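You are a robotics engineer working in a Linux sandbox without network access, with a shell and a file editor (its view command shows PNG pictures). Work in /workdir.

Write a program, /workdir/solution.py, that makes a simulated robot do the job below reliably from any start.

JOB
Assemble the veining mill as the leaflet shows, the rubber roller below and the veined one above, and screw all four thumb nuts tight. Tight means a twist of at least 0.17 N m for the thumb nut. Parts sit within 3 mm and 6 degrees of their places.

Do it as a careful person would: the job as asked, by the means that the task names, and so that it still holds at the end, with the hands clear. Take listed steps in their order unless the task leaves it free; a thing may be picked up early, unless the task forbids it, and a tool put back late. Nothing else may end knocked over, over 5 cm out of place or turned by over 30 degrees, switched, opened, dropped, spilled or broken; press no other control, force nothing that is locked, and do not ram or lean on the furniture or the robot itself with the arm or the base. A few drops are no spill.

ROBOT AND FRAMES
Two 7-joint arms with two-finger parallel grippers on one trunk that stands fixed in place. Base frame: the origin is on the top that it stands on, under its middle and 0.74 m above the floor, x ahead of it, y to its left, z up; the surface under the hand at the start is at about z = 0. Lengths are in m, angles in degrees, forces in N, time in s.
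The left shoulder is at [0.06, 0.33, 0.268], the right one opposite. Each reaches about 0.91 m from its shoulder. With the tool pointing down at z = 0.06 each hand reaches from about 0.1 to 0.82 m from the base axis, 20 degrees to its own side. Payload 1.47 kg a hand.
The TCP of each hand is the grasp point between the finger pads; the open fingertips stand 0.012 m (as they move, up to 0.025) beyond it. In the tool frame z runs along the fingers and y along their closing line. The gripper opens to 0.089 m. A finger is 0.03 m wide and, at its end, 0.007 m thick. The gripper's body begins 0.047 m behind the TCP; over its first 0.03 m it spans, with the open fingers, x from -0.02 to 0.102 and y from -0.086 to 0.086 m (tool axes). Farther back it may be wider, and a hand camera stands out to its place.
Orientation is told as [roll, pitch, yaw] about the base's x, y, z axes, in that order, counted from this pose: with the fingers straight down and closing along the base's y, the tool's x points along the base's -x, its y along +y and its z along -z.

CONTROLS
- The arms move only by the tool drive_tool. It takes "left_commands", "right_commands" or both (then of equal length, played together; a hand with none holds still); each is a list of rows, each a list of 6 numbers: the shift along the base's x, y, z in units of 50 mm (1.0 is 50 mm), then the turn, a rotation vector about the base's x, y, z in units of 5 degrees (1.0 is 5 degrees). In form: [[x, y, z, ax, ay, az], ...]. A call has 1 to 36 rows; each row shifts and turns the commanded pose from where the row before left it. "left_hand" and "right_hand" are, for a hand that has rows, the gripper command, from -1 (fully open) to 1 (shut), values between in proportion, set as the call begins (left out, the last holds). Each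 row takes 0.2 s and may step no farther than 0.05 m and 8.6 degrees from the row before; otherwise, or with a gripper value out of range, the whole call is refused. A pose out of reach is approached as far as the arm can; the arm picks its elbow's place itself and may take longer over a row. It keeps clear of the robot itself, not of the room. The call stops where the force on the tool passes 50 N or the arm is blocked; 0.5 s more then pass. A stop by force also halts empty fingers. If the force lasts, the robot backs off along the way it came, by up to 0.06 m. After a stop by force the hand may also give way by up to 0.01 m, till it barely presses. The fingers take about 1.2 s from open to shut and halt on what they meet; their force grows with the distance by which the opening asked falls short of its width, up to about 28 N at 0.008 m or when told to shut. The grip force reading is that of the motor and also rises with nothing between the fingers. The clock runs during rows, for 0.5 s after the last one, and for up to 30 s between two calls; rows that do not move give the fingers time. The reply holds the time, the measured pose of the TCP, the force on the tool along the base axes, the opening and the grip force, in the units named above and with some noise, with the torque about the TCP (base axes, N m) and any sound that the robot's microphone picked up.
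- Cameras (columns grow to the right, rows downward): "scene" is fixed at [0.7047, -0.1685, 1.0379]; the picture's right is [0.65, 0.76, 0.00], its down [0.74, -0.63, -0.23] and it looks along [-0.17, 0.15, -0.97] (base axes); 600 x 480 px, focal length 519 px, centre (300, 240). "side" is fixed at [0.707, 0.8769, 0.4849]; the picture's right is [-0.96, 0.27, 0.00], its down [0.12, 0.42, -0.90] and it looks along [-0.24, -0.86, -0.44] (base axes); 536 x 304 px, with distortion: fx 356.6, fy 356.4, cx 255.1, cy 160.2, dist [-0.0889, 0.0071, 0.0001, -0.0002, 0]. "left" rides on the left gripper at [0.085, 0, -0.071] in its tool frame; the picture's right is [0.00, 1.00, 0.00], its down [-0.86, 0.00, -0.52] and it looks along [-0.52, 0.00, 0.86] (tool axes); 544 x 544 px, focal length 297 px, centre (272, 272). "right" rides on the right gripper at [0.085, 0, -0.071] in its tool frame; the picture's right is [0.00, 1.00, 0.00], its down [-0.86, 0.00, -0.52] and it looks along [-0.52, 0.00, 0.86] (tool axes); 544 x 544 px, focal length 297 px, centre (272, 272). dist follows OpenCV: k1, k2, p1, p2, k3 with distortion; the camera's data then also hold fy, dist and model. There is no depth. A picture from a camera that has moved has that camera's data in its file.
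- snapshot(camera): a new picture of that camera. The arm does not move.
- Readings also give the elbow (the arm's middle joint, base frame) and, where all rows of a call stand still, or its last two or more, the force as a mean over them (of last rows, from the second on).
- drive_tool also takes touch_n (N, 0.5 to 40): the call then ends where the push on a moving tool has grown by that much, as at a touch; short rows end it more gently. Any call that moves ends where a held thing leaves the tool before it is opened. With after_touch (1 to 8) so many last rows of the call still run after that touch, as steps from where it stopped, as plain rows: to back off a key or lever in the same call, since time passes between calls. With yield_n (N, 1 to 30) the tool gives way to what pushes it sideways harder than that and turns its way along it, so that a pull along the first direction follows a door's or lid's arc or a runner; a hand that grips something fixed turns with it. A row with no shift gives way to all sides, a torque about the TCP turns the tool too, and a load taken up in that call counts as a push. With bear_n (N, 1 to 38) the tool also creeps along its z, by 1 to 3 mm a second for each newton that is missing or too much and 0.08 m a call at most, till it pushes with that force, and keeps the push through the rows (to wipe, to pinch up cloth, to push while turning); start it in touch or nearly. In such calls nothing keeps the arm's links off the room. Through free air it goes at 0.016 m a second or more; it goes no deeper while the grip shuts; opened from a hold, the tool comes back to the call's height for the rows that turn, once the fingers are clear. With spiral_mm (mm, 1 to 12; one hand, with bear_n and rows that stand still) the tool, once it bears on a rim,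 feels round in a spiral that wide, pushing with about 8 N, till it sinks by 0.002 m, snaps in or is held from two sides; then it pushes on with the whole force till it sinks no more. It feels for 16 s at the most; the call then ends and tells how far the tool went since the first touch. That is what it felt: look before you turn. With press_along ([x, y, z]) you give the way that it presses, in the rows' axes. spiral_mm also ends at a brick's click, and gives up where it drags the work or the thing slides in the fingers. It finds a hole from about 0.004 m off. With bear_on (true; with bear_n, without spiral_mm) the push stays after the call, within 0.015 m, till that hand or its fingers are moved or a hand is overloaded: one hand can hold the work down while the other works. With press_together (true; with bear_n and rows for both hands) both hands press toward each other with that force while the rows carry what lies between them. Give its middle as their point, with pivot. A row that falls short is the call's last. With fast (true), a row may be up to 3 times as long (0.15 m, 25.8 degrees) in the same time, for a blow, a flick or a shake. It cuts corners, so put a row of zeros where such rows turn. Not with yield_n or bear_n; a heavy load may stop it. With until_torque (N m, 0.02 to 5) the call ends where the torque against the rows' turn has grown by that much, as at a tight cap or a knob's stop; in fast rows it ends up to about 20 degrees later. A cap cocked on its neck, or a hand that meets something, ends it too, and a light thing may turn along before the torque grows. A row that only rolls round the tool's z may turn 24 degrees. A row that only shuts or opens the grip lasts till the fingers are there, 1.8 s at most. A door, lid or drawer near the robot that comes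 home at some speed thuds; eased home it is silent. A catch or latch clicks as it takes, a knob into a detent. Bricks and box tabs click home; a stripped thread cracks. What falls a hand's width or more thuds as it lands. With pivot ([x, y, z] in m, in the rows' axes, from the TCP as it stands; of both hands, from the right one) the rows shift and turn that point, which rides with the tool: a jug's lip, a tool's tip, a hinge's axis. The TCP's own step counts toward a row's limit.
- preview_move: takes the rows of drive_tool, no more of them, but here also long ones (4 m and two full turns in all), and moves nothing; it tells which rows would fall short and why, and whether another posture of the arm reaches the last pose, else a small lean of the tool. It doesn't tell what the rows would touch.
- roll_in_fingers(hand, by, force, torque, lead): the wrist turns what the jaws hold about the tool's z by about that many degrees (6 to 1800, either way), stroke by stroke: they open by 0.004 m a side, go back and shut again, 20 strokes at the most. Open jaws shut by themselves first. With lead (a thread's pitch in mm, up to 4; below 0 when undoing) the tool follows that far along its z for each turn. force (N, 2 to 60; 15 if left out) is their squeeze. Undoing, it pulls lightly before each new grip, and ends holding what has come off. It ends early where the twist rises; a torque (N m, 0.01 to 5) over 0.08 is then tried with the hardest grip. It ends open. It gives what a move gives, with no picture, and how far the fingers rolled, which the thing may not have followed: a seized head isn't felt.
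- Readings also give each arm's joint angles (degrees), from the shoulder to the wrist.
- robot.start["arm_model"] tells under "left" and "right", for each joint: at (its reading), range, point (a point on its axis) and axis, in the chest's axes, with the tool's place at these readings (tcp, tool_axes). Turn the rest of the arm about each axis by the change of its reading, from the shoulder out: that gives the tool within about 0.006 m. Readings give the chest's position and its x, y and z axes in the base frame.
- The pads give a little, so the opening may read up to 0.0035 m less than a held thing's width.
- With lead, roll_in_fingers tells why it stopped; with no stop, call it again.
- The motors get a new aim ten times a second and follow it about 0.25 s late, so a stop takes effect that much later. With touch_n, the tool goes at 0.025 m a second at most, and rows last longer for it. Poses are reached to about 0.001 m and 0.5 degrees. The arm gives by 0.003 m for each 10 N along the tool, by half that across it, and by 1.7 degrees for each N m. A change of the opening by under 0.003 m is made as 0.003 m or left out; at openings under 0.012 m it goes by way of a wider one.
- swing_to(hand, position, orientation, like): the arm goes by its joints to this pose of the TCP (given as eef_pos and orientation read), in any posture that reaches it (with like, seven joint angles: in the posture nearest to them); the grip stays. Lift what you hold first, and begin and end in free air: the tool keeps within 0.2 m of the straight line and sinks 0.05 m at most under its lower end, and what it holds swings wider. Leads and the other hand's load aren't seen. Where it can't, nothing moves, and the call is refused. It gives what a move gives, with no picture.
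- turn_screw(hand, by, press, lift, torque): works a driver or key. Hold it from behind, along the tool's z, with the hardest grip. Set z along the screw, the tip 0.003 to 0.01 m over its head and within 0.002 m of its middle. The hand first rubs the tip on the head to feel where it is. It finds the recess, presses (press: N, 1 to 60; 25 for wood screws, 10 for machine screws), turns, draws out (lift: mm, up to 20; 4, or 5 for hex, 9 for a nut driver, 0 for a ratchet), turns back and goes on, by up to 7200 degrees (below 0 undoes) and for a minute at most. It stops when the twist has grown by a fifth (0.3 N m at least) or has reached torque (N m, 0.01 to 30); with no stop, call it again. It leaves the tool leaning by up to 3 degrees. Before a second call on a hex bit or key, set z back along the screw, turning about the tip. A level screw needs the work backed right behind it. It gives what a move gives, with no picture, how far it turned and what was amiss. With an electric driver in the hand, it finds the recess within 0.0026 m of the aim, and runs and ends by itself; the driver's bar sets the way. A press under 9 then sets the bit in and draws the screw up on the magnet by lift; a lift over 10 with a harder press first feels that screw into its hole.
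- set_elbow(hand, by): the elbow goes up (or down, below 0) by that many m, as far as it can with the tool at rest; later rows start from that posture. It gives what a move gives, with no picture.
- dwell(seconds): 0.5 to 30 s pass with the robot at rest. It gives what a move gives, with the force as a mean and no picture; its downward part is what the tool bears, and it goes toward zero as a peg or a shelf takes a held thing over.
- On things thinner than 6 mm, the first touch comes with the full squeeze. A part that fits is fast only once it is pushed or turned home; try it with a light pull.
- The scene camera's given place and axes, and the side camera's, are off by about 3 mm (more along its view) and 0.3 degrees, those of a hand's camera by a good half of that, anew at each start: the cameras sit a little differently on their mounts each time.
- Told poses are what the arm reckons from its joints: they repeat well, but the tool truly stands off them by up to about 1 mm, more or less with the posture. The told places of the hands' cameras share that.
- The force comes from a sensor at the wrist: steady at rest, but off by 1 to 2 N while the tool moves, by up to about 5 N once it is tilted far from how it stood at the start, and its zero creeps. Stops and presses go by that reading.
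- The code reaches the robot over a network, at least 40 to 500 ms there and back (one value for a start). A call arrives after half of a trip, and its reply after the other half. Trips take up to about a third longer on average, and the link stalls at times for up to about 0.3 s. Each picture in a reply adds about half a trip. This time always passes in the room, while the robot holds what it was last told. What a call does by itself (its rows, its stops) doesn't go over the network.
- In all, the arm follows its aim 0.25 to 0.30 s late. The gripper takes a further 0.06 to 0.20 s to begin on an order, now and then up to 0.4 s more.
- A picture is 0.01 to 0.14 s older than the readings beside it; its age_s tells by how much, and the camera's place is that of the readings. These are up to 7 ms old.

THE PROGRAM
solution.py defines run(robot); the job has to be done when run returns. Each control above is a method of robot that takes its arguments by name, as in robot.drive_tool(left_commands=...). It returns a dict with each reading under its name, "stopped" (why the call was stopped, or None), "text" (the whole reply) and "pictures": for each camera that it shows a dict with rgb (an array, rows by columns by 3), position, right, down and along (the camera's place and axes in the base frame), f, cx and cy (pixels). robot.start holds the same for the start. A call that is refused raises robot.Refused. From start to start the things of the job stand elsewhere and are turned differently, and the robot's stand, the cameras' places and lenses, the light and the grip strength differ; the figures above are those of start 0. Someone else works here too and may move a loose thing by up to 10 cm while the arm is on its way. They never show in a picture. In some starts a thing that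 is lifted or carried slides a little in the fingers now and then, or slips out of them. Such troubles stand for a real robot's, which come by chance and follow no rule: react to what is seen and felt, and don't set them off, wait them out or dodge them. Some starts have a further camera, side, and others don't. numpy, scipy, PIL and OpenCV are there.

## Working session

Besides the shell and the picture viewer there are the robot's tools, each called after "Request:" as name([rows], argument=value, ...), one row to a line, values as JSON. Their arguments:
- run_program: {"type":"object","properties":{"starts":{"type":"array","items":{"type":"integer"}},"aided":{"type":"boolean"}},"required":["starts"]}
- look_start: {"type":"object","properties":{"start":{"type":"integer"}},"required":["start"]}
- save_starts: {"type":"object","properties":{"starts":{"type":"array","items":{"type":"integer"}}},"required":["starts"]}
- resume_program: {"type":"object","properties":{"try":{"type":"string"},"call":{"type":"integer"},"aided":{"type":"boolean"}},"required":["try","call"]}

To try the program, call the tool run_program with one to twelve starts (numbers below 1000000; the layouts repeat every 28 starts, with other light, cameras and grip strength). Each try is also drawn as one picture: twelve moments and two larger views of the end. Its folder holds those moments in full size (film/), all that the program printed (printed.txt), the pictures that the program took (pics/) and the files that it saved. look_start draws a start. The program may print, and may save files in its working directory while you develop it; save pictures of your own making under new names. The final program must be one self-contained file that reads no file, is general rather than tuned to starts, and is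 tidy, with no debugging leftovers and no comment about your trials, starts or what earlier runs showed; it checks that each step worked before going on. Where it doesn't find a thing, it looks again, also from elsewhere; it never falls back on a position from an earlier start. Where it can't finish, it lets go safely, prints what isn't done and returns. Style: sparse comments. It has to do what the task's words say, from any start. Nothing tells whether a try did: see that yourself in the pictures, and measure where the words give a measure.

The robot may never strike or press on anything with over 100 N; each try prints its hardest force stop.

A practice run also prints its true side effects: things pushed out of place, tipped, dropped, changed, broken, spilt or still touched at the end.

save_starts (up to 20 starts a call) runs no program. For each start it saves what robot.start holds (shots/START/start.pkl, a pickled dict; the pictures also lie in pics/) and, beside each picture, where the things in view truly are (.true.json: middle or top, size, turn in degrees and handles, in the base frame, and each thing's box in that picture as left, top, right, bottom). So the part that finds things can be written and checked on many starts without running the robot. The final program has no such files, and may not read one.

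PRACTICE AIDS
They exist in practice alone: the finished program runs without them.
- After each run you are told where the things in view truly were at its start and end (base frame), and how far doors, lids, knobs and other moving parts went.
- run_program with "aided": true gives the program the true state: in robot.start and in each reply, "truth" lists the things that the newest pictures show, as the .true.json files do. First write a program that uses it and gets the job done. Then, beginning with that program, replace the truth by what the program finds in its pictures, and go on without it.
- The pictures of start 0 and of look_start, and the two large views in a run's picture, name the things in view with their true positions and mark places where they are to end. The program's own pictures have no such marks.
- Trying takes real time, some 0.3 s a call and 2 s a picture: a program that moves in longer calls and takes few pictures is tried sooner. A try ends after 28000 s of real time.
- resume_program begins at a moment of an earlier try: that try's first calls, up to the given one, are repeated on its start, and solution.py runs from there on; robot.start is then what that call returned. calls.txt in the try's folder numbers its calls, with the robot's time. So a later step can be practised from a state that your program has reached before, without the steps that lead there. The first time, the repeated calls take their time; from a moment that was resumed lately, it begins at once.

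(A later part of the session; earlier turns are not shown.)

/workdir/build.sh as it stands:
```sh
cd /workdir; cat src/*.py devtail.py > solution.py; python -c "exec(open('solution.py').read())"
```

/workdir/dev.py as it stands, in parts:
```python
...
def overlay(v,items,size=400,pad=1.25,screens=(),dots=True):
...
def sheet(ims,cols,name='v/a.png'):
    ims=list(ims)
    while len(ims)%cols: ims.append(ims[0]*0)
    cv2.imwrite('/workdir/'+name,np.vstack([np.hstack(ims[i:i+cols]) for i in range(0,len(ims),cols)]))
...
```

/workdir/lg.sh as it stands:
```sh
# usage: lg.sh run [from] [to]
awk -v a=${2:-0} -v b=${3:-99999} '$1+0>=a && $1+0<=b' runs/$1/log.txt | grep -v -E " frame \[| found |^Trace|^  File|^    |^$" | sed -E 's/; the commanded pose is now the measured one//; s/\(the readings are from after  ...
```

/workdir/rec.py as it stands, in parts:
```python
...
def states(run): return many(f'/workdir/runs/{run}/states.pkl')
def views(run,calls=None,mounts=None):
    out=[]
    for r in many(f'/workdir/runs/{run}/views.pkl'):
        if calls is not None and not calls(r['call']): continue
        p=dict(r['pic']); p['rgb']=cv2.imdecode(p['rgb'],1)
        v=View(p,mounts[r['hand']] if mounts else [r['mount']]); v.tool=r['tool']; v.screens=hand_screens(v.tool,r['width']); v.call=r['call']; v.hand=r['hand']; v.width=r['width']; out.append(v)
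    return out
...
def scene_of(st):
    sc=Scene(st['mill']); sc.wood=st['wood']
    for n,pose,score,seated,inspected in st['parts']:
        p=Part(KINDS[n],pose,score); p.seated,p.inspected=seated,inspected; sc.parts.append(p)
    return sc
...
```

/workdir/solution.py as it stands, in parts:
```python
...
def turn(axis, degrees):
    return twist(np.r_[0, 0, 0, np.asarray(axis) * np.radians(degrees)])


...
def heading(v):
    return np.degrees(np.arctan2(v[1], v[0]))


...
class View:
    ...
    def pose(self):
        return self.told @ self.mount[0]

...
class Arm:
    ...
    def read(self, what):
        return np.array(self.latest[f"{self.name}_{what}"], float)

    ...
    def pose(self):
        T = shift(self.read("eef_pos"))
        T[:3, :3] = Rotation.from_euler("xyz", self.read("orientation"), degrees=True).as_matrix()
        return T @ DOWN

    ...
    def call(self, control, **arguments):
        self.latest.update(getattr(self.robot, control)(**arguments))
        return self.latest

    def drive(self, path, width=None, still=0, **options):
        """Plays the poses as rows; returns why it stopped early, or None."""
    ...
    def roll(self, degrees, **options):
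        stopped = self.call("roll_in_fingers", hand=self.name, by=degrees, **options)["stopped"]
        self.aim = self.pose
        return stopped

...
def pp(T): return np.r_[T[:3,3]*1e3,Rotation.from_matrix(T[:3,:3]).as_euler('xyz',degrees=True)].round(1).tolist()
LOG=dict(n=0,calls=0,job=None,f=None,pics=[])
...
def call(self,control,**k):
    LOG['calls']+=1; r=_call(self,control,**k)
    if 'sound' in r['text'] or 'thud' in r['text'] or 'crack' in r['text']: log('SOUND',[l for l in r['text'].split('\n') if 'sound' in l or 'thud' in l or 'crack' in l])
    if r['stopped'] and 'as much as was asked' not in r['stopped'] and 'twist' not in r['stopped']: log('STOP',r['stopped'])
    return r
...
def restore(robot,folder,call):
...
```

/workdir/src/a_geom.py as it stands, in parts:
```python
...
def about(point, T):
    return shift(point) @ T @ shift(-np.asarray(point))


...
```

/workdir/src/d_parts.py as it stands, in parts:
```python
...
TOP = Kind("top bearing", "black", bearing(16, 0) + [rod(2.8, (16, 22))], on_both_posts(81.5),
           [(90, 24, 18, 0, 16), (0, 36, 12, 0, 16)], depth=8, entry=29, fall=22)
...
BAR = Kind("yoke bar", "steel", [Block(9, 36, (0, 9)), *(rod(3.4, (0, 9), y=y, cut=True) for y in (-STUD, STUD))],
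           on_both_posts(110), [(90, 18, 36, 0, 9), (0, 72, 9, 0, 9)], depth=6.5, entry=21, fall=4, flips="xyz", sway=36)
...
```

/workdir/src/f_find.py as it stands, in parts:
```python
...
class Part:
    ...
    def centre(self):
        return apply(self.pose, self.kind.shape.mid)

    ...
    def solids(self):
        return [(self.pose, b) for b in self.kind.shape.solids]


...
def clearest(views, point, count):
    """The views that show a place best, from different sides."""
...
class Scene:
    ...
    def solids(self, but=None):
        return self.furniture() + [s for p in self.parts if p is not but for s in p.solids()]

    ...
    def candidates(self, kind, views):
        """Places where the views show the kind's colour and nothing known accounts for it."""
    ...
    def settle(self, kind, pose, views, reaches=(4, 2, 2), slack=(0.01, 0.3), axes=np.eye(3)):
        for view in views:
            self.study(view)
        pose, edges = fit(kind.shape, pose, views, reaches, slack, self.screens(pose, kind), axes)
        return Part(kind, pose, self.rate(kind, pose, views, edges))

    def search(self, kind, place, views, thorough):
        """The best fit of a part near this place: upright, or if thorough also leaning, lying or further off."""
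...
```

Request:
resume_program(try="024_start63", call=509)

```text
start 63: the program ran to its end; ended at 918 s after 7 calls; force stops 0; side effects: none; picture: runs/026_start63/film.png
truly, at the start (base frame, m): feed plate middle [0.626, -0.023, 0.036], turned 104.0 degrees; bottom bearing middle [0.59, -0.123, 0.022], turned -52.0 degrees; middle bearing middle [0.535, -0.021, 0.03], turned 117.0 degrees; top bearing middle [0.579, 0.265, 0.02], turned -17.0 degrees; spring pad middle [0.31, 0.023, 0.015], turned -18.0 degrees; yoke bar middle [0.448, 0.376, 0.014], turned 178.0 degrees; feed plate middle [0.6, 0.063, 0.036], turned 167.0 degrees; bottom bearing middle [0.336, 0.239, 0.022], turned -53.0 degrees; middle bearing middle [0.547, 0.13, 0.03], turned -9.0 degrees; top bearing middle [0.486, 0.379, 0.02], turned -179.0 degrees; spring pad middle [0.632, 0.326, 0.015], turned 47.0 degrees; yoke bar middle [0.386, 0.441, 0.009], turned 37.0 degrees; rubber roller middle [0.486, -0.324, 0.029], turned -87.0 degrees; veined roller middle [0.415, -0.234, 0.043], turned 90.0 degrees; thumb nut middle [0.517, 0.187, 0.017], turned -138.0 degrees; thumb nut middle [0.448, 0.187, 0.017], turned -58.0 degrees
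truly, at the end (base frame, m): feed plate middle [0.381, 0.02, 0.05], turned 90.0 degrees; bottom bearing middle [0.425, 0.078, 0.036], turned 90.0 degrees; middle bearing middle [0.425, 0.078, 0.07], turned 90.0 degrees; top bearing middle [0.425, 0.078, 0.102], turned -90.0 degrees; spring pad middle [0.425, 0.078, 0.112], turned 0.0 degrees; yoke bar middle [0.425, -0.039, 0.124], turned -90.0 degrees; feed plate middle [0.469, 0.02, 0.05], turned 90.0 degrees; bottom bearing middle [0.425, -0.038, 0.036], turned -90.0 degrees; middle bearing middle [0.425, -0.038, 0.07], turned -90.0 degrees; top bearing middle [0.425, -0.038, 0.102], turned 90.0 degrees; spring pad middle [0.425, -0.038, 0.112], turned -22.0 degrees; yoke bar middle [0.425, 0.078, 0.124], turned -90.0 degrees; rubber roller middle [0.425, 0.02, 0.049], turned -90.0 degrees; veined roller middle [0.426, 0.032, 0.091], turned 90.0 degrees; thumb nut middle [0.517, 0.187, 0.017], turned -138.0 degrees; thumb nut middle [0.448, 0.187, 0.017], turned -58.0 degrees
at [ 42.7  16.3   0.6 107.   -0.2  56.8  43.3] [0.157  0.2401 0.5349] [451.2, -38.0, 164.4, 180.0, 0.0, -0.1]
60 None 60.0 1 838.8
rolled [ 32.4  16.7  12.  107.2  -4.2  56.6 -14. ] [0.1669 0.2489 0.534 ] [450.8, -38.3, 163.0, -179.9, 0.0, -60.2]
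60 None 60.0 1 845.3
rolled [ 25.3  17.3  19.8 107.2  -7.   56.7 -72.1] [0.1743 0.2569 0.5329] [451.3, -38.0, 162.8, -179.9, 0.1, -120.3]
120 None 120.0 3 861.8
rolled [ 23.1  17.6  22.1 107.1  -7.6  56.8 -70.9] [0.1758 0.2591 0.5331] [451.6, -37.7, 162.4, 179.9, -0.1, -119.4]
240 None 240.0 3 880.3
rolled [  14.4   19.3   32.2  106.8  -12.3   57.4 -127.5] [0.1872 0.268  0.5301] [451.4, -38.3, 161.5, 179.7, 0.1, -179.3]
480 None 480.0 4 918.1
rolled [ 19.5  18.2  26.4 107.  -10.1  57.  -68.9] [0.1811 0.2631 0.5322] [451.3, -37.9, 161.8, -179.9, 0.5, -119.2]
clock: 918.1
left_eef_pos: [0.4513, -0.0379, 0.1618]
left_orientation: [-0.1, -0.5, 60.8]
left_ft_force: [0.2, -0.1, 0.0]
left_mean force: [0.27, -0.07, 0.08]
left_wrist_torque: [0.02, 0.05, 0.01]
left_gripper_width: 0.0376
left_grasp_force: 0.1
left_joint angles: [19.5, 18.2, 26.4, 107.0, -10.1, 57.0, -68.9]
left_elbow: [0.1811, 0.2631, 0.5322]
right_eef_pos: [0.3703, -0.3292, 0.3203]
right_orientation: [0.2, 0.1, -180.0]
right_ft_force: [-0.6, 0.0, 0.4]
right_mean force: [-0.69, 0.1, 0.31]
right_wrist_torque: [-0.01, -0.07, 0.0]
right_gripper_width: 0.0464
right_grasp_force: 0.0
right_joint angles: [0.1, -33.2, 0.1, 131.9, -0.2, 81.2, 0.2]
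right_elbow: [-0.057, -0.3302, 0.5421]
chest position: [-0.0, 0.0002, 0.268]
chest axes: [[1.0, 0.0, 0.0], [0.0, 1.0, 0.0], [0.0, 0.0, 1.0]]
fingers rolled: 480.0
strokes: 4
```

```bash
cd /workdir; sh build.sh; cat >> solution.py <<'E'
def main(robot):
    job=LOG['job']=restore(robot,'024_start63',509); a=job.left
    def show(t): print(t,a.read('joint angles'),a.read('elbow'),pp(a.pose))
    a.aim=a.pose; show('at')
    for by in (360,):
        r=a.roll(by*3,lead=1.0,torque=0.12); print(by,r,a.latest['fingers rolled'],a.latest['strokes'],a.latest['clock']); show('rolled')
    print(robot.start['arm_model']['left'])
E
```

```text
(no output)
```

Request:
resume_program(try="024_start63", call=509)

```text
start 63: the program ran to its end; ended at 896 s after 3 calls; force stops 0; side effects: none; picture: runs/027_start63/film.png
truly, at the start (base frame, m): feed plate middle [0.626, -0.023, 0.036], turned 104.0 degrees; bottom bearing middle [0.59, -0.123, 0.022], turned -52.0 degrees; middle bearing middle [0.535, -0.021, 0.03], turned 117.0 degrees; top bearing middle [0.579, 0.265, 0.02], turned -17.0 degrees; spring pad middle [0.31, 0.023, 0.015], turned -18.0 degrees; yoke bar middle [0.448, 0.376, 0.014], turned 178.0 degrees; feed plate middle [0.6, 0.063, 0.036], turned 167.0 degrees; bottom bearing middle [0.336, 0.239, 0.022], turned -53.0 degrees; middle bearing middle [0.547, 0.13, 0.03], turned -9.0 degrees; top bearing middle [0.486, 0.379, 0.02], turned -179.0 degrees; spring pad middle [0.632, 0.326, 0.015], turned 47.0 degrees; yoke bar middle [0.386, 0.441, 0.009], turned 37.0 degrees; rubber roller middle [0.486, -0.324, 0.029], turned -87.0 degrees; veined roller middle [0.415, -0.234, 0.043], turned 90.0 degrees; thumb nut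 middle [0.517, 0.187, 0.017], turned -138.0 degrees; thumb nut middle [0.448, 0.187, 0.017], turned -58.0 degrees
truly, at the end (base frame, m): feed plate middle [0.381, 0.02, 0.05], turned 90.0 degrees; bottom bearing middle [0.425, 0.078, 0.036], turned 90.0 degrees; middle bearing middle [0.425, 0.078, 0.07], turned 90.0 degrees; top bearing middle [0.425, 0.078, 0.102], turned -90.0 degrees; spring pad middle [0.425, 0.078, 0.112], turned 0.0 degrees; yoke bar middle [0.425, -0.039, 0.124], turned -90.0 degrees; feed plate middle [0.469, 0.02, 0.05], turned 90.0 degrees; bottom bearing middle [0.425, -0.038, 0.036], turned -90.0 degrees; middle bearing middle [0.425, -0.038, 0.07], turned -90.0 degrees; top bearing middle [0.425, -0.038, 0.102], turned 90.0 degrees; yoke bar middle [0.425, 0.078, 0.124], turned -90.0 degrees; rubber roller middle [0.425, 0.02, 0.049], turned -90.0 degrees; veined roller middle [0.426, 0.032, 0.091], turned 90.0 degrees; thumb nut middle [0.517, 0.187, 0.017], turned -138.0 degrees; thumb nut middle [0.448, 0.187, 0.017], turned -58.0 degrees; thumb nut middle [0.451, -0.038, 0.138], turned -92.0 degrees
at [ 42.7  16.3   0.6 107.   -0.2  56.8  43.3] [0.157  0.2401 0.5349] [451.2, -38.0, 164.4, 180.0, 0.0, -0.1]
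360 None 1080.0 7 895.8
rolled [  11.9   20.3   35.3  106.2  -14.2   58.5 -125.9] [0.192  0.2709 0.5279] [451.0, -38.4, 161.4, 179.1, -0.1, -179.1]
{'at': [37.49, -22.67, -16.66, 129.4, -6.65, 72.49, -155.93], 'range': [[-175.0, 175.0], [-116.0, 118.0], [-175.0, 175.0], [-3.0, 181.0], [-175.0, 175.0], [-95.0, 178.0], [-175.0, 175.0]], 'point': [[0.06, 0.33, 0.0], [0.06, 0.33, 0.0], [-0.0296, 0.3987, 0.2704], [0.0164, 0.3824, 0.2898], [0.3395, 0.248, 0.2603], [0.3395, 0.248, 0.2603], [0.4089, 0.217, 0.1634]], 'axis': [[0.0, 0.0, -1.0], [0.6086, 0.7934, 0.0], [0.3058, -0.2345, -0.9228], [0.3731, 0.9212, -0.1105], [-0.871, 0.3888, 0.3004], [0.4076, 0.9131, -0.0001], [-0.0004, 0.0003, 1.0]], 'slides': [False, False, False, False, False, False, False], 'tcp': [0.409, 0.217, 0.0136], 'tool_axes': [[-1.0, -0.0003, -0.0004], [-0.0003, 1.0, -0.0003], [0.0004, -0.0003, -1.0]]}
```

```bash
cd /workdir; sh build.sh; cat >> solution.py <<'E'
def main(robot):
    job=LOG['job']=restore(robot,'024_start63',509); a=job.left
    def show(t): print(t,a.read('joint angles').round(),pp(a.pose),a.latest['clock'])
    a.aim=a.pose; show('at'); c=a.pose[:3,3].copy()
    def back(yaw):
        now=heading(a.aim[:3,0]); now=(now+180)%360-180
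        n=int(abs(yaw-now)/22)+1
        a.drive([a.aim@turn(Z,-(yaw-now)*(k+1)/n) for k in range(n)]); show('back')
    for by,yaw in ((90,90),(180,90),(180,90),(180,90),(180,120),(240,120),(240,120),(170,90)):
        r=a.roll(by,lead=1.0,torque=0.12); print(by,r,a.latest['fingers rolled'],a.latest['strokes']); show('rolled')
        back(yaw)
    a.call('set_elbow',hand='left',by=0.03); show('elbow')
E
```

```text
(no output)
```

Request:
resume_program(try="024_start63", call=509)

```text
start 63: the program ran to its end; ended at 925 s after 19 calls; force stops 0; side effects: none; picture: runs/028_start63/film.png
truly, at the start (base frame, m): feed plate middle [0.626, -0.023, 0.036], turned 104.0 degrees; bottom bearing middle [0.59, -0.123, 0.022], turned -52.0 degrees; middle bearing middle [0.535, -0.021, 0.03], turned 117.0 degrees; top bearing middle [0.579, 0.265, 0.02], turned -17.0 degrees; spring pad middle [0.31, 0.023, 0.015], turned -18.0 degrees; yoke bar middle [0.448, 0.376, 0.014], turned 178.0 degrees; feed plate middle [0.6, 0.063, 0.036], turned 167.0 degrees; bottom bearing middle [0.336, 0.239, 0.022], turned -53.0 degrees; middle bearing middle [0.547, 0.13, 0.03], turned -9.0 degrees; top bearing middle [0.486, 0.379, 0.02], turned -179.0 degrees; spring pad middle [0.632, 0.326, 0.015], turned 47.0 degrees; yoke bar middle [0.386, 0.441, 0.009], turned 37.0 degrees; rubber roller middle [0.486, -0.324, 0.029], turned -87.0 degrees; veined roller middle [0.415, -0.234, 0.043], turned 90.0 degrees; thumb nut middle [0.517, 0.187, 0.017], turned -138.0 degrees; thumb nut middle [0.448, 0.187, 0.017], turned -58.0 degrees
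truly, at the end (base frame, m): feed plate middle [0.381, 0.02, 0.05], turned 90.0 degrees; bottom bearing middle [0.425, 0.078, 0.036], turned 90.0 degrees; middle bearing middle [0.425, 0.078, 0.07], turned 90.0 degrees; top bearing middle [0.425, 0.078, 0.102], turned -90.0 degrees; spring pad middle [0.425, 0.078, 0.112], turned 0.0 degrees; yoke bar middle [0.425, -0.039, 0.124], turned -90.0 degrees; feed plate middle [0.469, 0.02, 0.05], turned 90.0 degrees; bottom bearing middle [0.425, -0.038, 0.036], turned -90.0 degrees; middle bearing middle [0.425, -0.038, 0.07], turned -90.0 degrees; top bearing middle [0.425, -0.038, 0.102], turned 90.0 degrees; yoke bar middle [0.425, 0.078, 0.124], turned -90.0 degrees; rubber roller middle [0.425, 0.02, 0.049], turned -90.0 degrees; veined roller middle [0.426, 0.032, 0.091], turned 90.0 degrees; thumb nut middle [0.517, 0.187, 0.017], turned -138.0 degrees; thumb nut middle [0.448, 0.187, 0.017], turned -58.0 degrees; thumb nut middle [0.451, -0.038, 0.137], turned -111.0 degrees
at [ 43.  16.   1. 107.  -0.  57.  43.] [451.2, -38.0, 164.4, 180.0, 0.0, -0.1] 832.0
90 None 90.0 2
rolled [ 28.  17.  17. 107.  -6.  57. -43.] [451.2, -38.8, 163.4, -179.9, 0.1, -90.2] 839.9
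back [ 46.  16.  -4. 107.   1.  56. 132.] [450.6, -38.2, 162.5, 179.9, 0.0, 89.9] 843.2
180 None 180.0 2
rolled [ 26.  17.  19. 107.  -7.  56. -42.] [451.2, -38.3, 161.9, -179.7, 0.2, -90.1] 851.8
back [ 45.  17.  -2. 107.   0.  56. 134.] [451.5, -38.8, 161.4, 179.8, -0.4, 90.3] 854.4
180 None 180.0 2
rolled [ 25.  17.  20. 108.  -8.  56. -41.] [451.2, -37.6, 161.2, -179.6, 0.2, -89.7] 863.3
back [ 44.  16.  -1. 108.  -0.  56. 133.] [450.8, -37.7, 161.2, 179.6, -0.1, 89.9] 865.8
180 None 180.0 2
rolled [ 24.  17.  22. 108.  -8.  56. -42.] [451.3, -38.0, 160.7, -179.5, 0.0, -90.4] 874.6
back [ 43.  16.   0. 108.  -0.  56. 134.] [451.3, -38.2, 160.7, 179.5, 0.2, 90.2] 877.1
180 None 180.0 2
rolled [ 23.  18.  23. 108.  -8.  56. -41.] [451.3, -37.8, 160.5, -179.8, -0.2, -90.0] 885.8
back [ 46.  16.  -3. 108.   1.  56. 163.] [451.3, -37.8, 160.2, -179.9, 0.2, 120.5] 888.6
240 None 240.0 2
rolled [ 18.  19.  28. 107. -10.  57. -70.] [451.3, -38.3, 159.5, 179.8, -0.2, -119.7] 898.0
back [ 45.  17.  -2. 107.   1.  56. 162.] [451.1, -38.3, 159.6, -179.4, -0.1, 120.1] 901.0
240 None 240.0 2
rolled [ 17.  19.  29. 107. -10.  57. -70.] [451.6, -37.8, 159.0, 179.7, -0.3, -120.2] 910.2
back [ 45.  17.  -2. 108.   1.  56. 163.] [451.5, -37.5, 159.1, -179.7, 0.1, 120.4] 913.1
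170 None 170.0 2
rolled [ 26.  18.  20. 107.  -7.  56.  -2.] [451.4, -38.4, 158.7, 180.0, 0.2, -50.1] 921.7
back [ 42.  17.   2. 107.  -1.  56. 134.] [451.2, -38.8, 158.8, 180.0, -0.3, 90.4] 923.8
elbow [ 41.  17.   2. 107.  -1.  56. 134.] [451.3, -38.5, 158.5, 180.0, -0.3, 90.1] 924.8
```

```bash
cd /workdir; grep found runs/024_start1/log.txt | cut -c1-110 | head -40; W=170 sh lg.sh 024_start1 420 2000 | grep -v " down " | head -70
```

```text
  81   98.5 found veined roller [ 0.3725 -0.3038  0.0327] 4 0.5 True 
  81   98.5 found rubber roller [ 0.5349 -0.2454  0.0333] 0 0.52 True 
  81   98.5 found feed plate [ 0.6261 -0.1372  0.0355] 0 0.45 True 
  81   98.5 found feed plate [0.3556 0.2652 0.0355] 0 0.43 True 
  81   98.5 found middle bearing [0.2751 0.3398 0.0254] 21 0.53 False 
  81   98.5 found middle bearing [0.523  0.3802 0.03  ] 0 0.52 True 
  81   98.5 found spring pad [0.4516 0.34   0.0145] 0 0.72 True 
  81   98.5 found spring pad [0.3823 0.353  0.0145] 0 0.68 True 
  81   98.5 found top bearing [0.6116 0.2197 0.02  ] 0 0.57 True 
  81   98.5 found top bearing [0.3461 0.435  0.016 ] 22 0.5 False 
  81   98.5 found thumb nut [0.6348 0.0993 0.0165] 0 0.64 True 
  81   98.5 found thumb nut [0.6455 0.0377 0.0083] 21 0.6 False 
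  81   98.5 found thumb nut [0.5111 0.4446 0.0112] 85 0.57 False 
  81   98.5 found thumb nut [0.4559 0.4455 0.0121] 86 0.56 False 
  81   98.5 found bottom bearing [0.2781 0.2666 0.0197] 23 0.59 False 
  81   98.5 found bottom bearing [0.6195 0.3349 0.022 ] 0 0.56 True 
  81   98.5 found yoke bar [0.5183 0.048  0.0135] 0 0.55 True 
  81   98.5 found yoke bar [0.2764 0.3074 0.0116] 47 0.31 False 
 463 697.0 seated [-0.3,0.1,0.7,-0,-0.1,-0.4] 0.31 <o018>
 463 697.0 ===== bottom bearing [58. 0. 14.] 
 476 714.6 inspect bottom bearing [0.2542 0.2955 0.0126] 89 0.57 
 476 714.6 plan bottom bearing False None 
 476 714.6 detour middle bearing 1 ('left',2.3,[280.2,337.6,60.1,-179.9,9.2,-23],[422.1,253.1,60.5,180,30,-23.1]) 
 481 736.3 hover [-0. -0. -0.] 0.2 0.6 <o019>
 483 741.4 gripped 0.0241 27.9 [0.4,0.5,-0.4,-0.2,0.2,-0.1] [0.8 0.4 0.4] 
 488 754.9 in hand [0.2,-0,-0.1] [-0.58 -0.05 -0.26] 0.67 <o020>
 489 758.4 stand True [0.6,0.1,0.4,-0,-0,-0] [0.3 0.4 1.9] 
 491 760.9 plan bottom bearing False None 
 491 760.9 detour yoke bar 1 ('left',6.3,[275.9,307.2,28.5,-179.1,26.5,0.6],[495.9,240,28.9,180,-8,0.2]) 
 496 772.8 hover [ 0.0006 -0.0018 -0. ] 0.9 0.07 <o021>
 496 772.8 trouble the part is not where it was 
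 496 772.8 plan bottom bearing False None 
 496 772.8 detour yoke bar 1 ('right',10.5,[272.1,307.2,25.4,179.1,-16.5,-179.5],[497.9,235.4,28.2,-180,6,-149.8]) 
 500 782.2 STOP stopped in row 1 (right hand): the arm was blocked (upper arm on something outside) 
 500 782.2 trouble the arm did not get there (stopped in row 1 (right hand): the arm was blocked (upper arm on something outside)) 
 500 782.2 plan bottom bearing False None 
 500 782.2 detour yoke bar 1 ('left',10.3,[275.9,307.2,28.5,-179.1,26.5,0.6],[495.9,240,28.9,180,-8,0.2]) 
 505 796.8 hover [ 0.0009 -0.0021 -0. ] 0.8 0.07 <o022>
 505 796.8 trouble the part is not where it was 
 505 796.8 plan bottom bearing False None 
 505 796.8 detour yoke bar 1 ('right',11.1,[269.9,307.2,25.3,-179.2,6.5,0.3],[497,220,30.2,180,-4,0.2]) 
 511 809.2 hover [0.0004 0.0015 0. ] 0.9 0.11 <o023>
 511 809.2 trouble the part is not where it was 
 511 809.2 plan bottom bearing False None 
 511 809.2 detour yoke bar 1 ('right',11.7,[275.3,307.1,29,179.2,3.5,-179.8],[499.3,236.2,32.4,-180,26,-149.8]) 
 517 822.4 hover [ 0.0006 -0.0088 0. ] 0.4 -0.15 <o024>
 517 822.4 trouble the part is not where it was 
 517 822.4 plan bottom bearing False None 
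 517 822.4 detour yoke bar 1 ('right',12,[279.3,307.2,29.2,-179.2,-3.5,0.2],[501.9,240,34.2,180,-26,0.2]) 
 522 833.4 hover [0.0003 0.0025 0. ] 0.8 0.12 <o025>
 522 833.4 trouble the part is not where it was 
 522 833.4 plan bottom bearing False None 
 522 833.4 detour yoke bar 1 ('right',14.5,[272.1,307.2,25.4,179.1,-16.5,-179.5],[497.9,235.4,28.2,-180,6,-149.8]) 
 528 846.7 hover [0.0002 0.0039 0. ] 0.0 0.19 <o026>
 530 849.9 gripped 0.0 23.4 [55.7,-1.9,-185.7,-0.1,-0.5,3.7] [ 0. 0.8 -0.2] 
 532 852.8 trouble the fingers missed the part 
 532 852.8 plan bottom bearing False None 
 532 852.8 detour yoke bar 1 ('right',16,[279.5,311.1,29.2,-179.2,-3.5,0.1],[501.9,240,34.2,180,-26,0.2]) 
 535 861.3 STOP stopped in row 26 (left hand): the force on the tool passed its limit at 57 N (hand on the other arm) 
 535 861.3 trouble the arm did not get there (stopped in row 26 (left hand): the force on the tool passed its limit at 57 N (hand on the other arm)) 
 535 861.3 plan bottom bearing False None 
 535 861.3 detour yoke bar 1 ('right',16,[279.5,311.1,29.2,179.2,3.5,-179.9],[502.4,238,34.2,-180,26,-149.8]) 
 539 869.6 hover [ 0.0002 -0.0085 0. ] 0.1 0.01 <o027>
 539 869.6 trouble the part is not where it was 
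 541 875.1 END ['1 x bottom bearing not fitted','1 x rubber roller not fitted','2 x middle bearing not fitted','1 x veined roller not fitted','2 x top bearing not fitted'
 541 875.1 Traceback (most recent call last):
```

View /workdir/runs/024_start1/film.png

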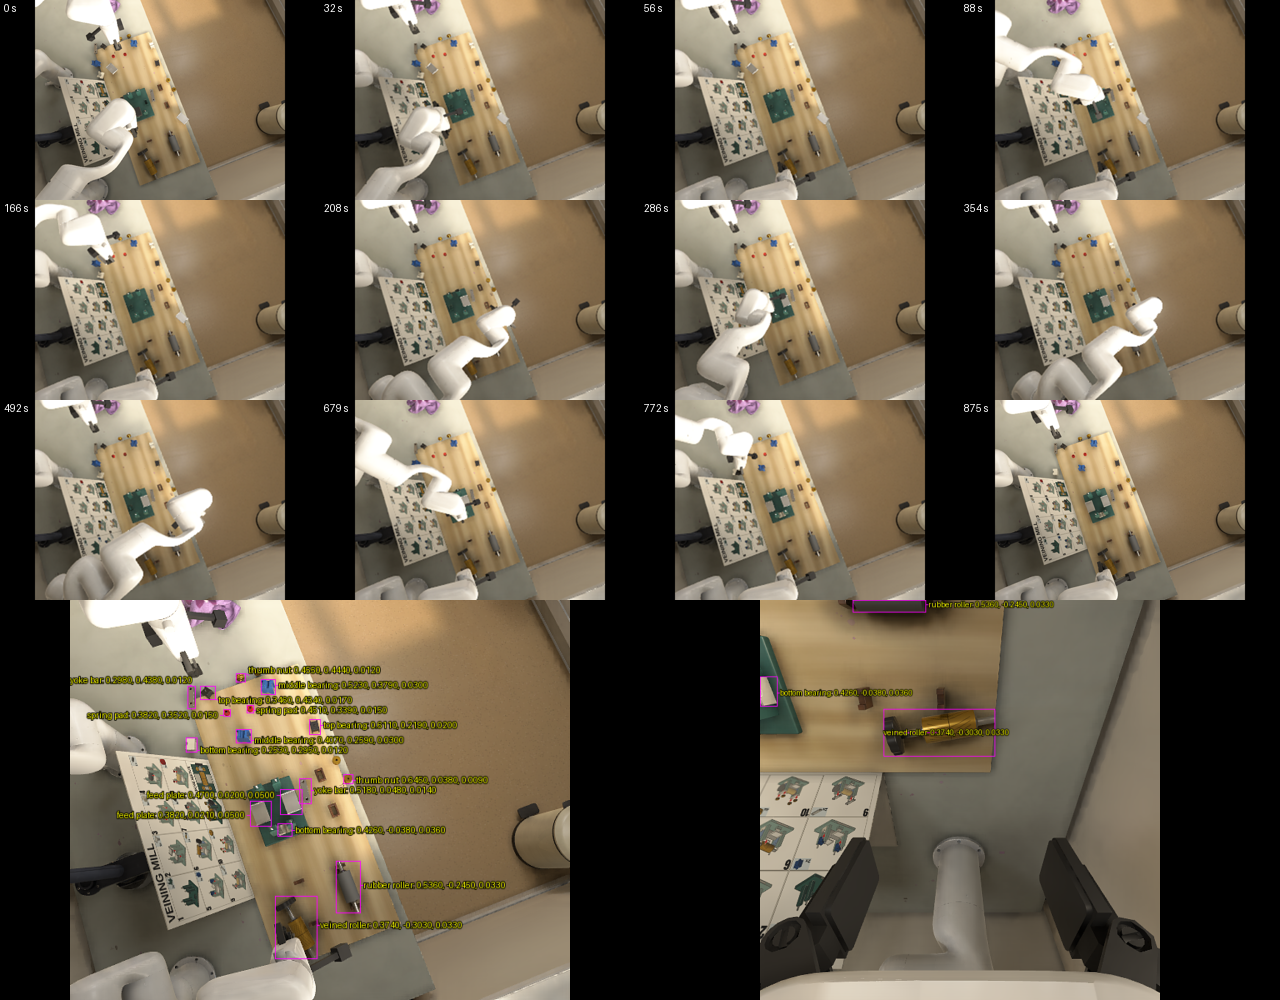

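```bash
cd /workdir; cat > t.py <<'E'
exec(open('/workdir/rec.py').read())
run='024_start1'; st=states(run)[0]; sc=scene_of(st); M={h:[st['arms'][h][0]] for h in('left','right')}
V=views(run,lambda c:c<=st['calls'],M); sc.parts=[p for p in sc.parts if p.kind is not BAR]
C=sc.candidates(BAR,V); print(np.array(C[:12]).round(3))
for c in C[:6]:
    a=sc.search(BAR,c,V,False); b=sc.search(BAR,c,V,True); print(c.round(3),a.centre.round(3),round(a.tilt),round(a.score,2),b.centre.round(3),round(b.tilt),round(b.score,2))
pl=np.array([0.298,0.438,0.012]); b=sc.search(BAR,pl,V,True); print(b.centre,b.tilt,b.score)
g=sc.search(BAR,np.array([0.276,0.307,0.012]),V,True)
sheet([overlay(v,[(BAR.shape,b.pose)],size=360,pad=1.6) for v in clearest(V,pl,4)]+[overlay(v,[(BAR.shape,g.pose)],size=360,pad=1.6) for v in clearest(V,g.centre,4)],4)
E
OMP_NUM_THREADS=1 python t.py
```

```text
[[ 0.518  0.048  0.015]
 [ 0.406  0.437  0.015]
 [ 0.316  0.442  0.015]
 [ 0.253  0.322  0.015]
 [ 0.401 -0.303  0.015]
 [ 0.401 -0.35   0.015]
 [ 0.671  0.058  0.015]
 [ 0.271  0.24   0.015]
 [ 0.554 -0.29   0.015]
 [ 0.153  0.345  0.015]
 [ 0.636  0.085  0.015]
 [ 0.636 -0.005  0.015]]
[0.518 0.048 0.015] [0.517 0.047 0.014] 3 0.47 [0.517 0.047 0.014] 3 0.47
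[0.406 0.437 0.015] [0.432 0.44  0.009] 33 0.21 [0.43  0.439 0.003] 57 0.21
[0.316 0.442 0.015] [0.324 0.464 0.01 ] 26 0.15 [0.298 0.437 0.011] 12 0.3
[0.253 0.322 0.015] [0.267 0.316 0.009] 19 0.13 [0.276 0.302 0.012] 46 0.29
[ 0.401 -0.303  0.015] [ 0.376 -0.302  0.021] 7 -0.12 [ 0.378 -0.302  0.018] 72 0.05
[ 0.401 -0.35   0.015] [ 0.39  -0.363  0.025] 7 -0.19 [ 0.386 -0.353  0.017] 10 -0.14
[0.2982 0.4374 0.0116] 11.87631861973656 0.3429828494193555
```

View /workdir/v/a.png

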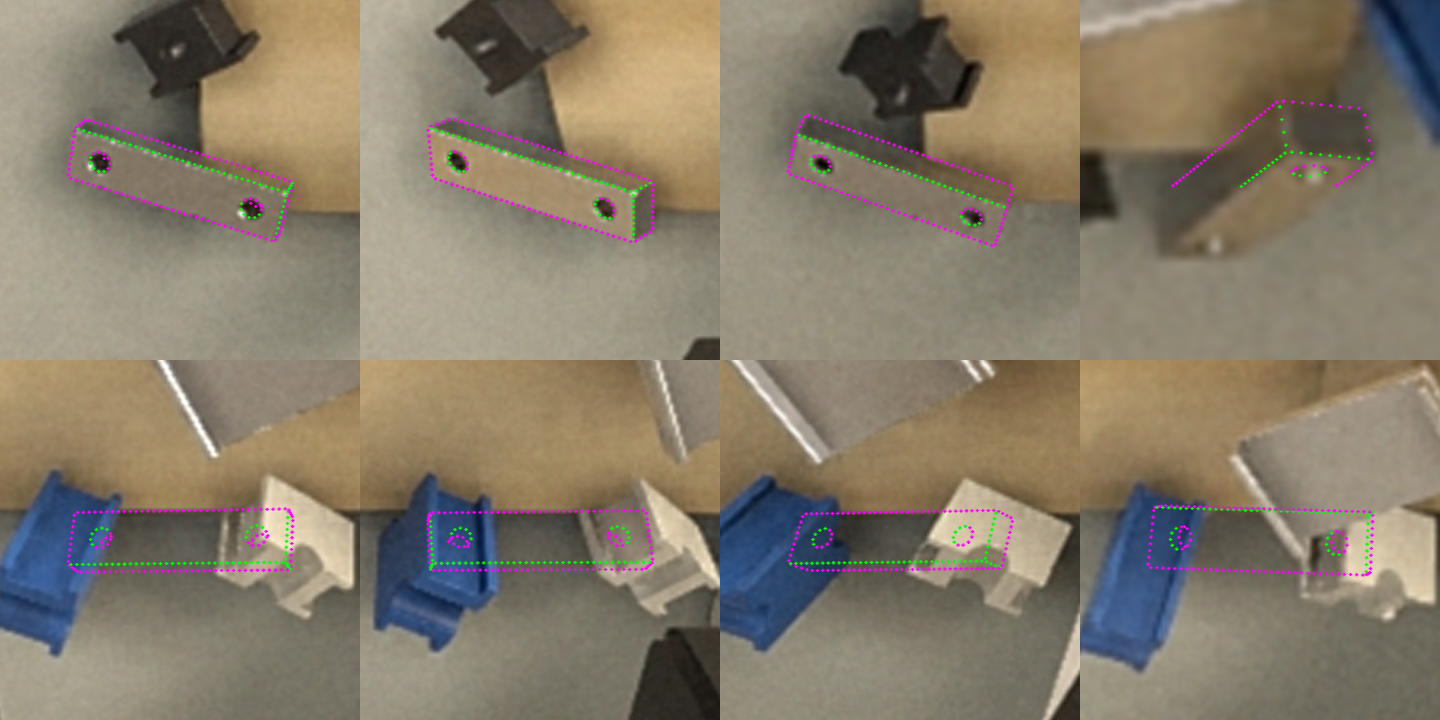

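```bash
cd /workdir; grep -h -B3 "carry " runs/0*/log.txt | grep -E "carry |gripped" | cut -c1-170 | sed -E 's/; the commanded.*stop\)//' | head -40; grep -l "slipped out" runs/0*/log.txt; W=190 sh lg.sh 024_start21 345 482 | grep -v -E " down | lag "
```

```text
  86  145.7 gripped 0.0581 27.9 [0.1, -0.1, -0.3, 0.2, 0.1, 0.1] [0.1 0.8 0.6] 
  87  147.4 carry stopped in row 4 (left hand): the held thing left the tool; the commanded pose is now the measured one [350.7, 263.0, 213.7, 179.9, -5.1, 25.2] 0.0187 
 180  340.2 gripped 0.0241 27.8 [-0.5, -0.3, -0.2, -0.2, -0.2, 0.2] [0.5 0.7 0.1] 
 181  341.6 carry stopped in row 4 (left hand): the held thing left the tool; the commanded pose is now the measured one [617.9, 334.7, 191.2, -179.9, -0.1, 90.7] 0.0 
  92  163.9 gripped 0.058 24.6 [-0.2, -0.3, 0.0, 0.0, 0.1, -0.2] [-0.1  0.1  0. ] 
  93  165.6 carry stopped in row 4 (left hand): the held thing left the tool; the commanded pose is now the measured one [539.0, 118.2, 214.2, 180.0, -5.1, -21.5] 0.0208 
  89  144.9 gripped 0.0581 27.3 [0.4, 0.2, -0.4, -0.0, -0.2, -0.1] [ 0.2  0.2 -0.3] 
  90  146.8 carry stopped in row 6 (right hand): the held thing left the tool; the commanded pose is now the measured one [630.9, -134.2, 119.9, 180.0, 4.9, 27.8] 0.0119 
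 378  570.9 gripped 0.0241 28.4 [-0.6, -0.0, -0.6, -0.2, -0.0, 0.0] [-0.5 -0.4  2. ] 
 379  573.0 carry stopped in row 9 (right hand): the held thing left the tool; the commanded pose is now the measured one [271.0, 272.6, 154.7, 162.7, -4.0, 49.0] 0.0 
  89  147.8 gripped 0.058 25.2 [0.3, -0.1, -0.2, -0.0, -0.1, -0.2] [-0.3  0.3  0.2] 
  90  149.2 carry stopped in row 5 (right hand): the held thing left the tool; the commanded pose is now the measured one [545.5, -52.1, 108.1, 180.0, 4.8, 34.8] 0.0316 
 481 1281.8 gripped 0.0248 27.9 [0.0, -0.0, 0.3, 0.1, 0.0, -0.1] [-0.8  0.3 -0.3] 
 482 1284.9 carry stopped in row 11 (left hand): the held thing left the tool; the commanded pose is now the measured one [451.2, 330.3, 193.4, -179.9, -0.1, -36.4] 0.0 
 358 608.9 inspect top bearing [ 0.3446 -0.12 0.02 ] 1 0.59 
 358 608.9 plan top bearing True ('right',3.6,0.04,[344.6,-120,42,-180,-0,-73.7],[0,0,33,180,0,90],[425.4,-38.3,137.2,-180,-0,-0]) 
 363 623.0 hover [-0.0003 0.0004 -0. ] 0.2 0.64 <o031>
 365 628.2 gripped 0.024 25.9 [-0.6,-0.1,0.1,-0.1,0.1,0.1] [0.2 0.5 0.3] 
 370 635.4 in hand [0,0.9,-0] [-1.06 -0.1 0.67] 0.52 <o032>
 377 644.6 seated [0.1,-0,-0.6,0.4,0.2,0.2] 0.51 <o033>
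 377 644.6 ===== top bearing [58. 0. 82.] 
 389 661.1 inspect top bearing [0.6526 0.3749 0.0113] 90 0.45 
 389 661.1 plan top bearing False ('left',10.1,0.052,[641.2,377.9,34.4,179.6,-49.6,-14.3],[-23,0,23,180,40,180],[465.1,354.7,38.8,180,28,-14.6]) 
 394 679.2 hover [ 0.0003 0.0002 -0. ] 0.1 0.5 <o034>
 396 684.5 gripped 0.036 25.5 [-1.3,-1.3,-0.1,-0.2,0.2,-0] [-0.5 -0.2 0. ] 
 401 699.2 in hand [0,-0.4,-0] [-4.13 -0.05 3.94] 0.29 <o035>
 402 702.3 stand True [-1.8,-1.6,-1.7,0,-0.2,-0] [-0.7 0.2 1. ] 
 415 719.4 inspect top bearing [0.4453 0.3614 0.0191] 147 0.58 
 415 719.4 plan top bearing False None 
 415 719.4 detour top bearing 4 ('left',4.4,[453.9,359.1,42,-179.7,27.2,-14.1],[435.4,369.8,40.8,180,-30,-44.3]) 
 420 735.6 hover [-0.0003 -0.0004 -0. ] 0.1 0.6 <o036>
 422 740.9 gripped 0.036 26.0 [0.1,0.1,0.2,-0.1,-0.3,0] [-0.1 0.3 0.1] 
 427 753.1 in hand [0,-1.5,-0.1] [-2.03 0.17 1.89] 0.72 <o037>
 428 756.4 stand True [0.3,-0.1,-0,0.2,-0.2,-0] [-0.7 0.5 0.9] 
 441 771.9 inspect top bearing [0.4456 0.3595 0.0203] 91 0.57 
 441 771.9 plan top bearing False ('left',7.7,0.052,[453.4,352,43.4,179.9,30.8,-44.2],[-23.2,0,21.4,180,-60,-0],[430.9,374.1,37.6,180,-48,-44.1]) 
 446 787.7 hover [-0.0009 0.0006 -0. ] 0.6 0.59 <o038>
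 448 793.2 gripped 0.036 25.4 [0.4,0.2,1.2,0,0,-0] [-0.7 -0.1 1.2] 
 453 806.5 in hand [-0.1,2,0.1] [-0.03 0.25 -0.23] 0.77 <o039>
 454 809.7 stand True [-0.4,0.4,0.6,0,0.2,0.1] [-0.8 0.7 0.7] 
 467 825.8 inspect top bearing [0.4431 0.3618 0.0193] 0 0.55 
 467 825.8 plan top bearing True ('left',5.3,0.04,[443.1,361.8,42,-180,-0,45.9],[-0,-0,33,-180,0,-90],[425.5,77.7,144.8,-180,-0,-0]) 
 472 836.7 hover [ 0.0002 0.0002 -0. ] 0.1 0.58 <o040>
 474 841.9 gripped 0.024 26.1 [-0,-0.2,0.7,0.1,0,-0] [-0.6 0. 0.2] 
 479 850.0 in hand [0,0.7,0.1] [-1.21 0.14 1.4 ] 0.54 <o041>
```

```bash
cd /workdir; grep -h "seated again" runs/0*/log.txt | cut -c1-150; grep -h " seated \[" runs/02[0-4]*/log.txt runs/019*/log.txt | awk '{print $(NF-1)}' | sort -n | head -12 | tr '\n' ' '; cat > t.py <<'E'
exec(open('/workdir/rec.py').read())
run='024_start21'; st=[s for s in states(run) if s['calls']<=380][-1]; sc=scene_of(st)
V=views(run,lambda c:378<=c<=389); me=[p for p in sc.parts if p.kind is TOP and not p.seated][0]; sc.parts.remove(me); print(len(V),pp(me.pose),me.score)
b=sc.search(TOP,me.centre,V,True); print(pp(b.pose),b.score)
alt=[]
for a in (X,Y):
  for mid in (TOP.shape.mid,TOP.shape.solids[0].mid):
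    c=sc.settle(TOP,b.pose@about(mid,turn(a,180)),V); print(pp(c.pose),c.score); alt.append(c)
c=max(alt,key=lambda p:p.score)
sheet([overlay(v,[(TOP.shape,p.pose)],size=360,pad=1.6) for p in (b,c) for v in V],3)
E
OMP_NUM_THREADS=1 python t.py
```

```text
 213  398.8 seated again [-0.3, -0.9, 0.3, 0.1, 0.8, -0.2] [0.61, 0.61, 0.59, 0.59, 0.18, 0.02, 0.07, 0.06, 0.07, -0.15, -0.24, -0.24, -0.27, -0.31, -
 175  288.6 seated again [-0.9, -0.2, -0.6, 0.1, 0.2, -0.5] [0.71, 0.71, 0.72, 0.72, 0.46, 0.09, 0.09, 0.09, 0.08, -0.16, -0.21, -0.21, -0.22, -0.31, 
 139  227.8 seated again [0.5, -0.1, 1.7, 0.0, -0.5, 0.3] [0.43, 0.43, 0.42, 0.42, 0.41, -0.04, -0.05, -0.05, -0.05, -0.21, -0.28, -0.28, -0.28, -0.33
 203  333.8 seated again [-1.0, -1.2, 1.3, 0.1, 0.4, -0.0] [0.57, 0.57, 0.57, 0.56, 0.56, 0.06, -0.06, -0.05, -0.05, -0.22, -0.26, -0.27, -0.3, -0.3, 
 151  298.4 seated again [-0.1, 0.0, 0.6, 0.0, -0.2, 0.3] [0.63, 0.63, 0.63, 0.63, 0.13, 0.06, 0.05, 0.05, 0.03, -0.16, -0.22, -0.21, -0.27, -0.31, -0
 252  402.2 seated again [-0.3, 1.0, 1.0, -0.3, 0.4, -0.5] [0.55, 0.55, 0.54, 0.54, 0.54, 0.04, -0.07, -0.08, -0.14, -0.22, -0.22, -0.26, -0.29, -0.3,
 537  995.4 seated again [0.1, -0.0, 3.6, 1.2, -0.0, 0.0] [0.61, 0.62, 0.16, 0.2, -0.1] <o052>
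-0.07 0.01 0.06 0.13 0.21 0.25 0.27 0.27 0.28 0.29 0.31 0.31 3 [663.4, 372.2, 11.7, -61.0, 89.2, 104.2] 0.46059246281402877
[663.5, 373.0, 11.2, 24.5, 89.8, -170.0] 0.42514673018177657
[641.7, 379.4, 12.2, -178.2, 86.5, 162.0] 0.10267682365239311
[648.0, 377.0, 11.4, 165.8, 89.6, 151.3] 0.5443399732851857
[641.7, 379.4, 12.1, 177.3, -86.6, -17.0] 0.10225258059640752
[648.0, 377.0, 11.4, -158.8, -89.6, -35.7] 0.5439774368851884
```

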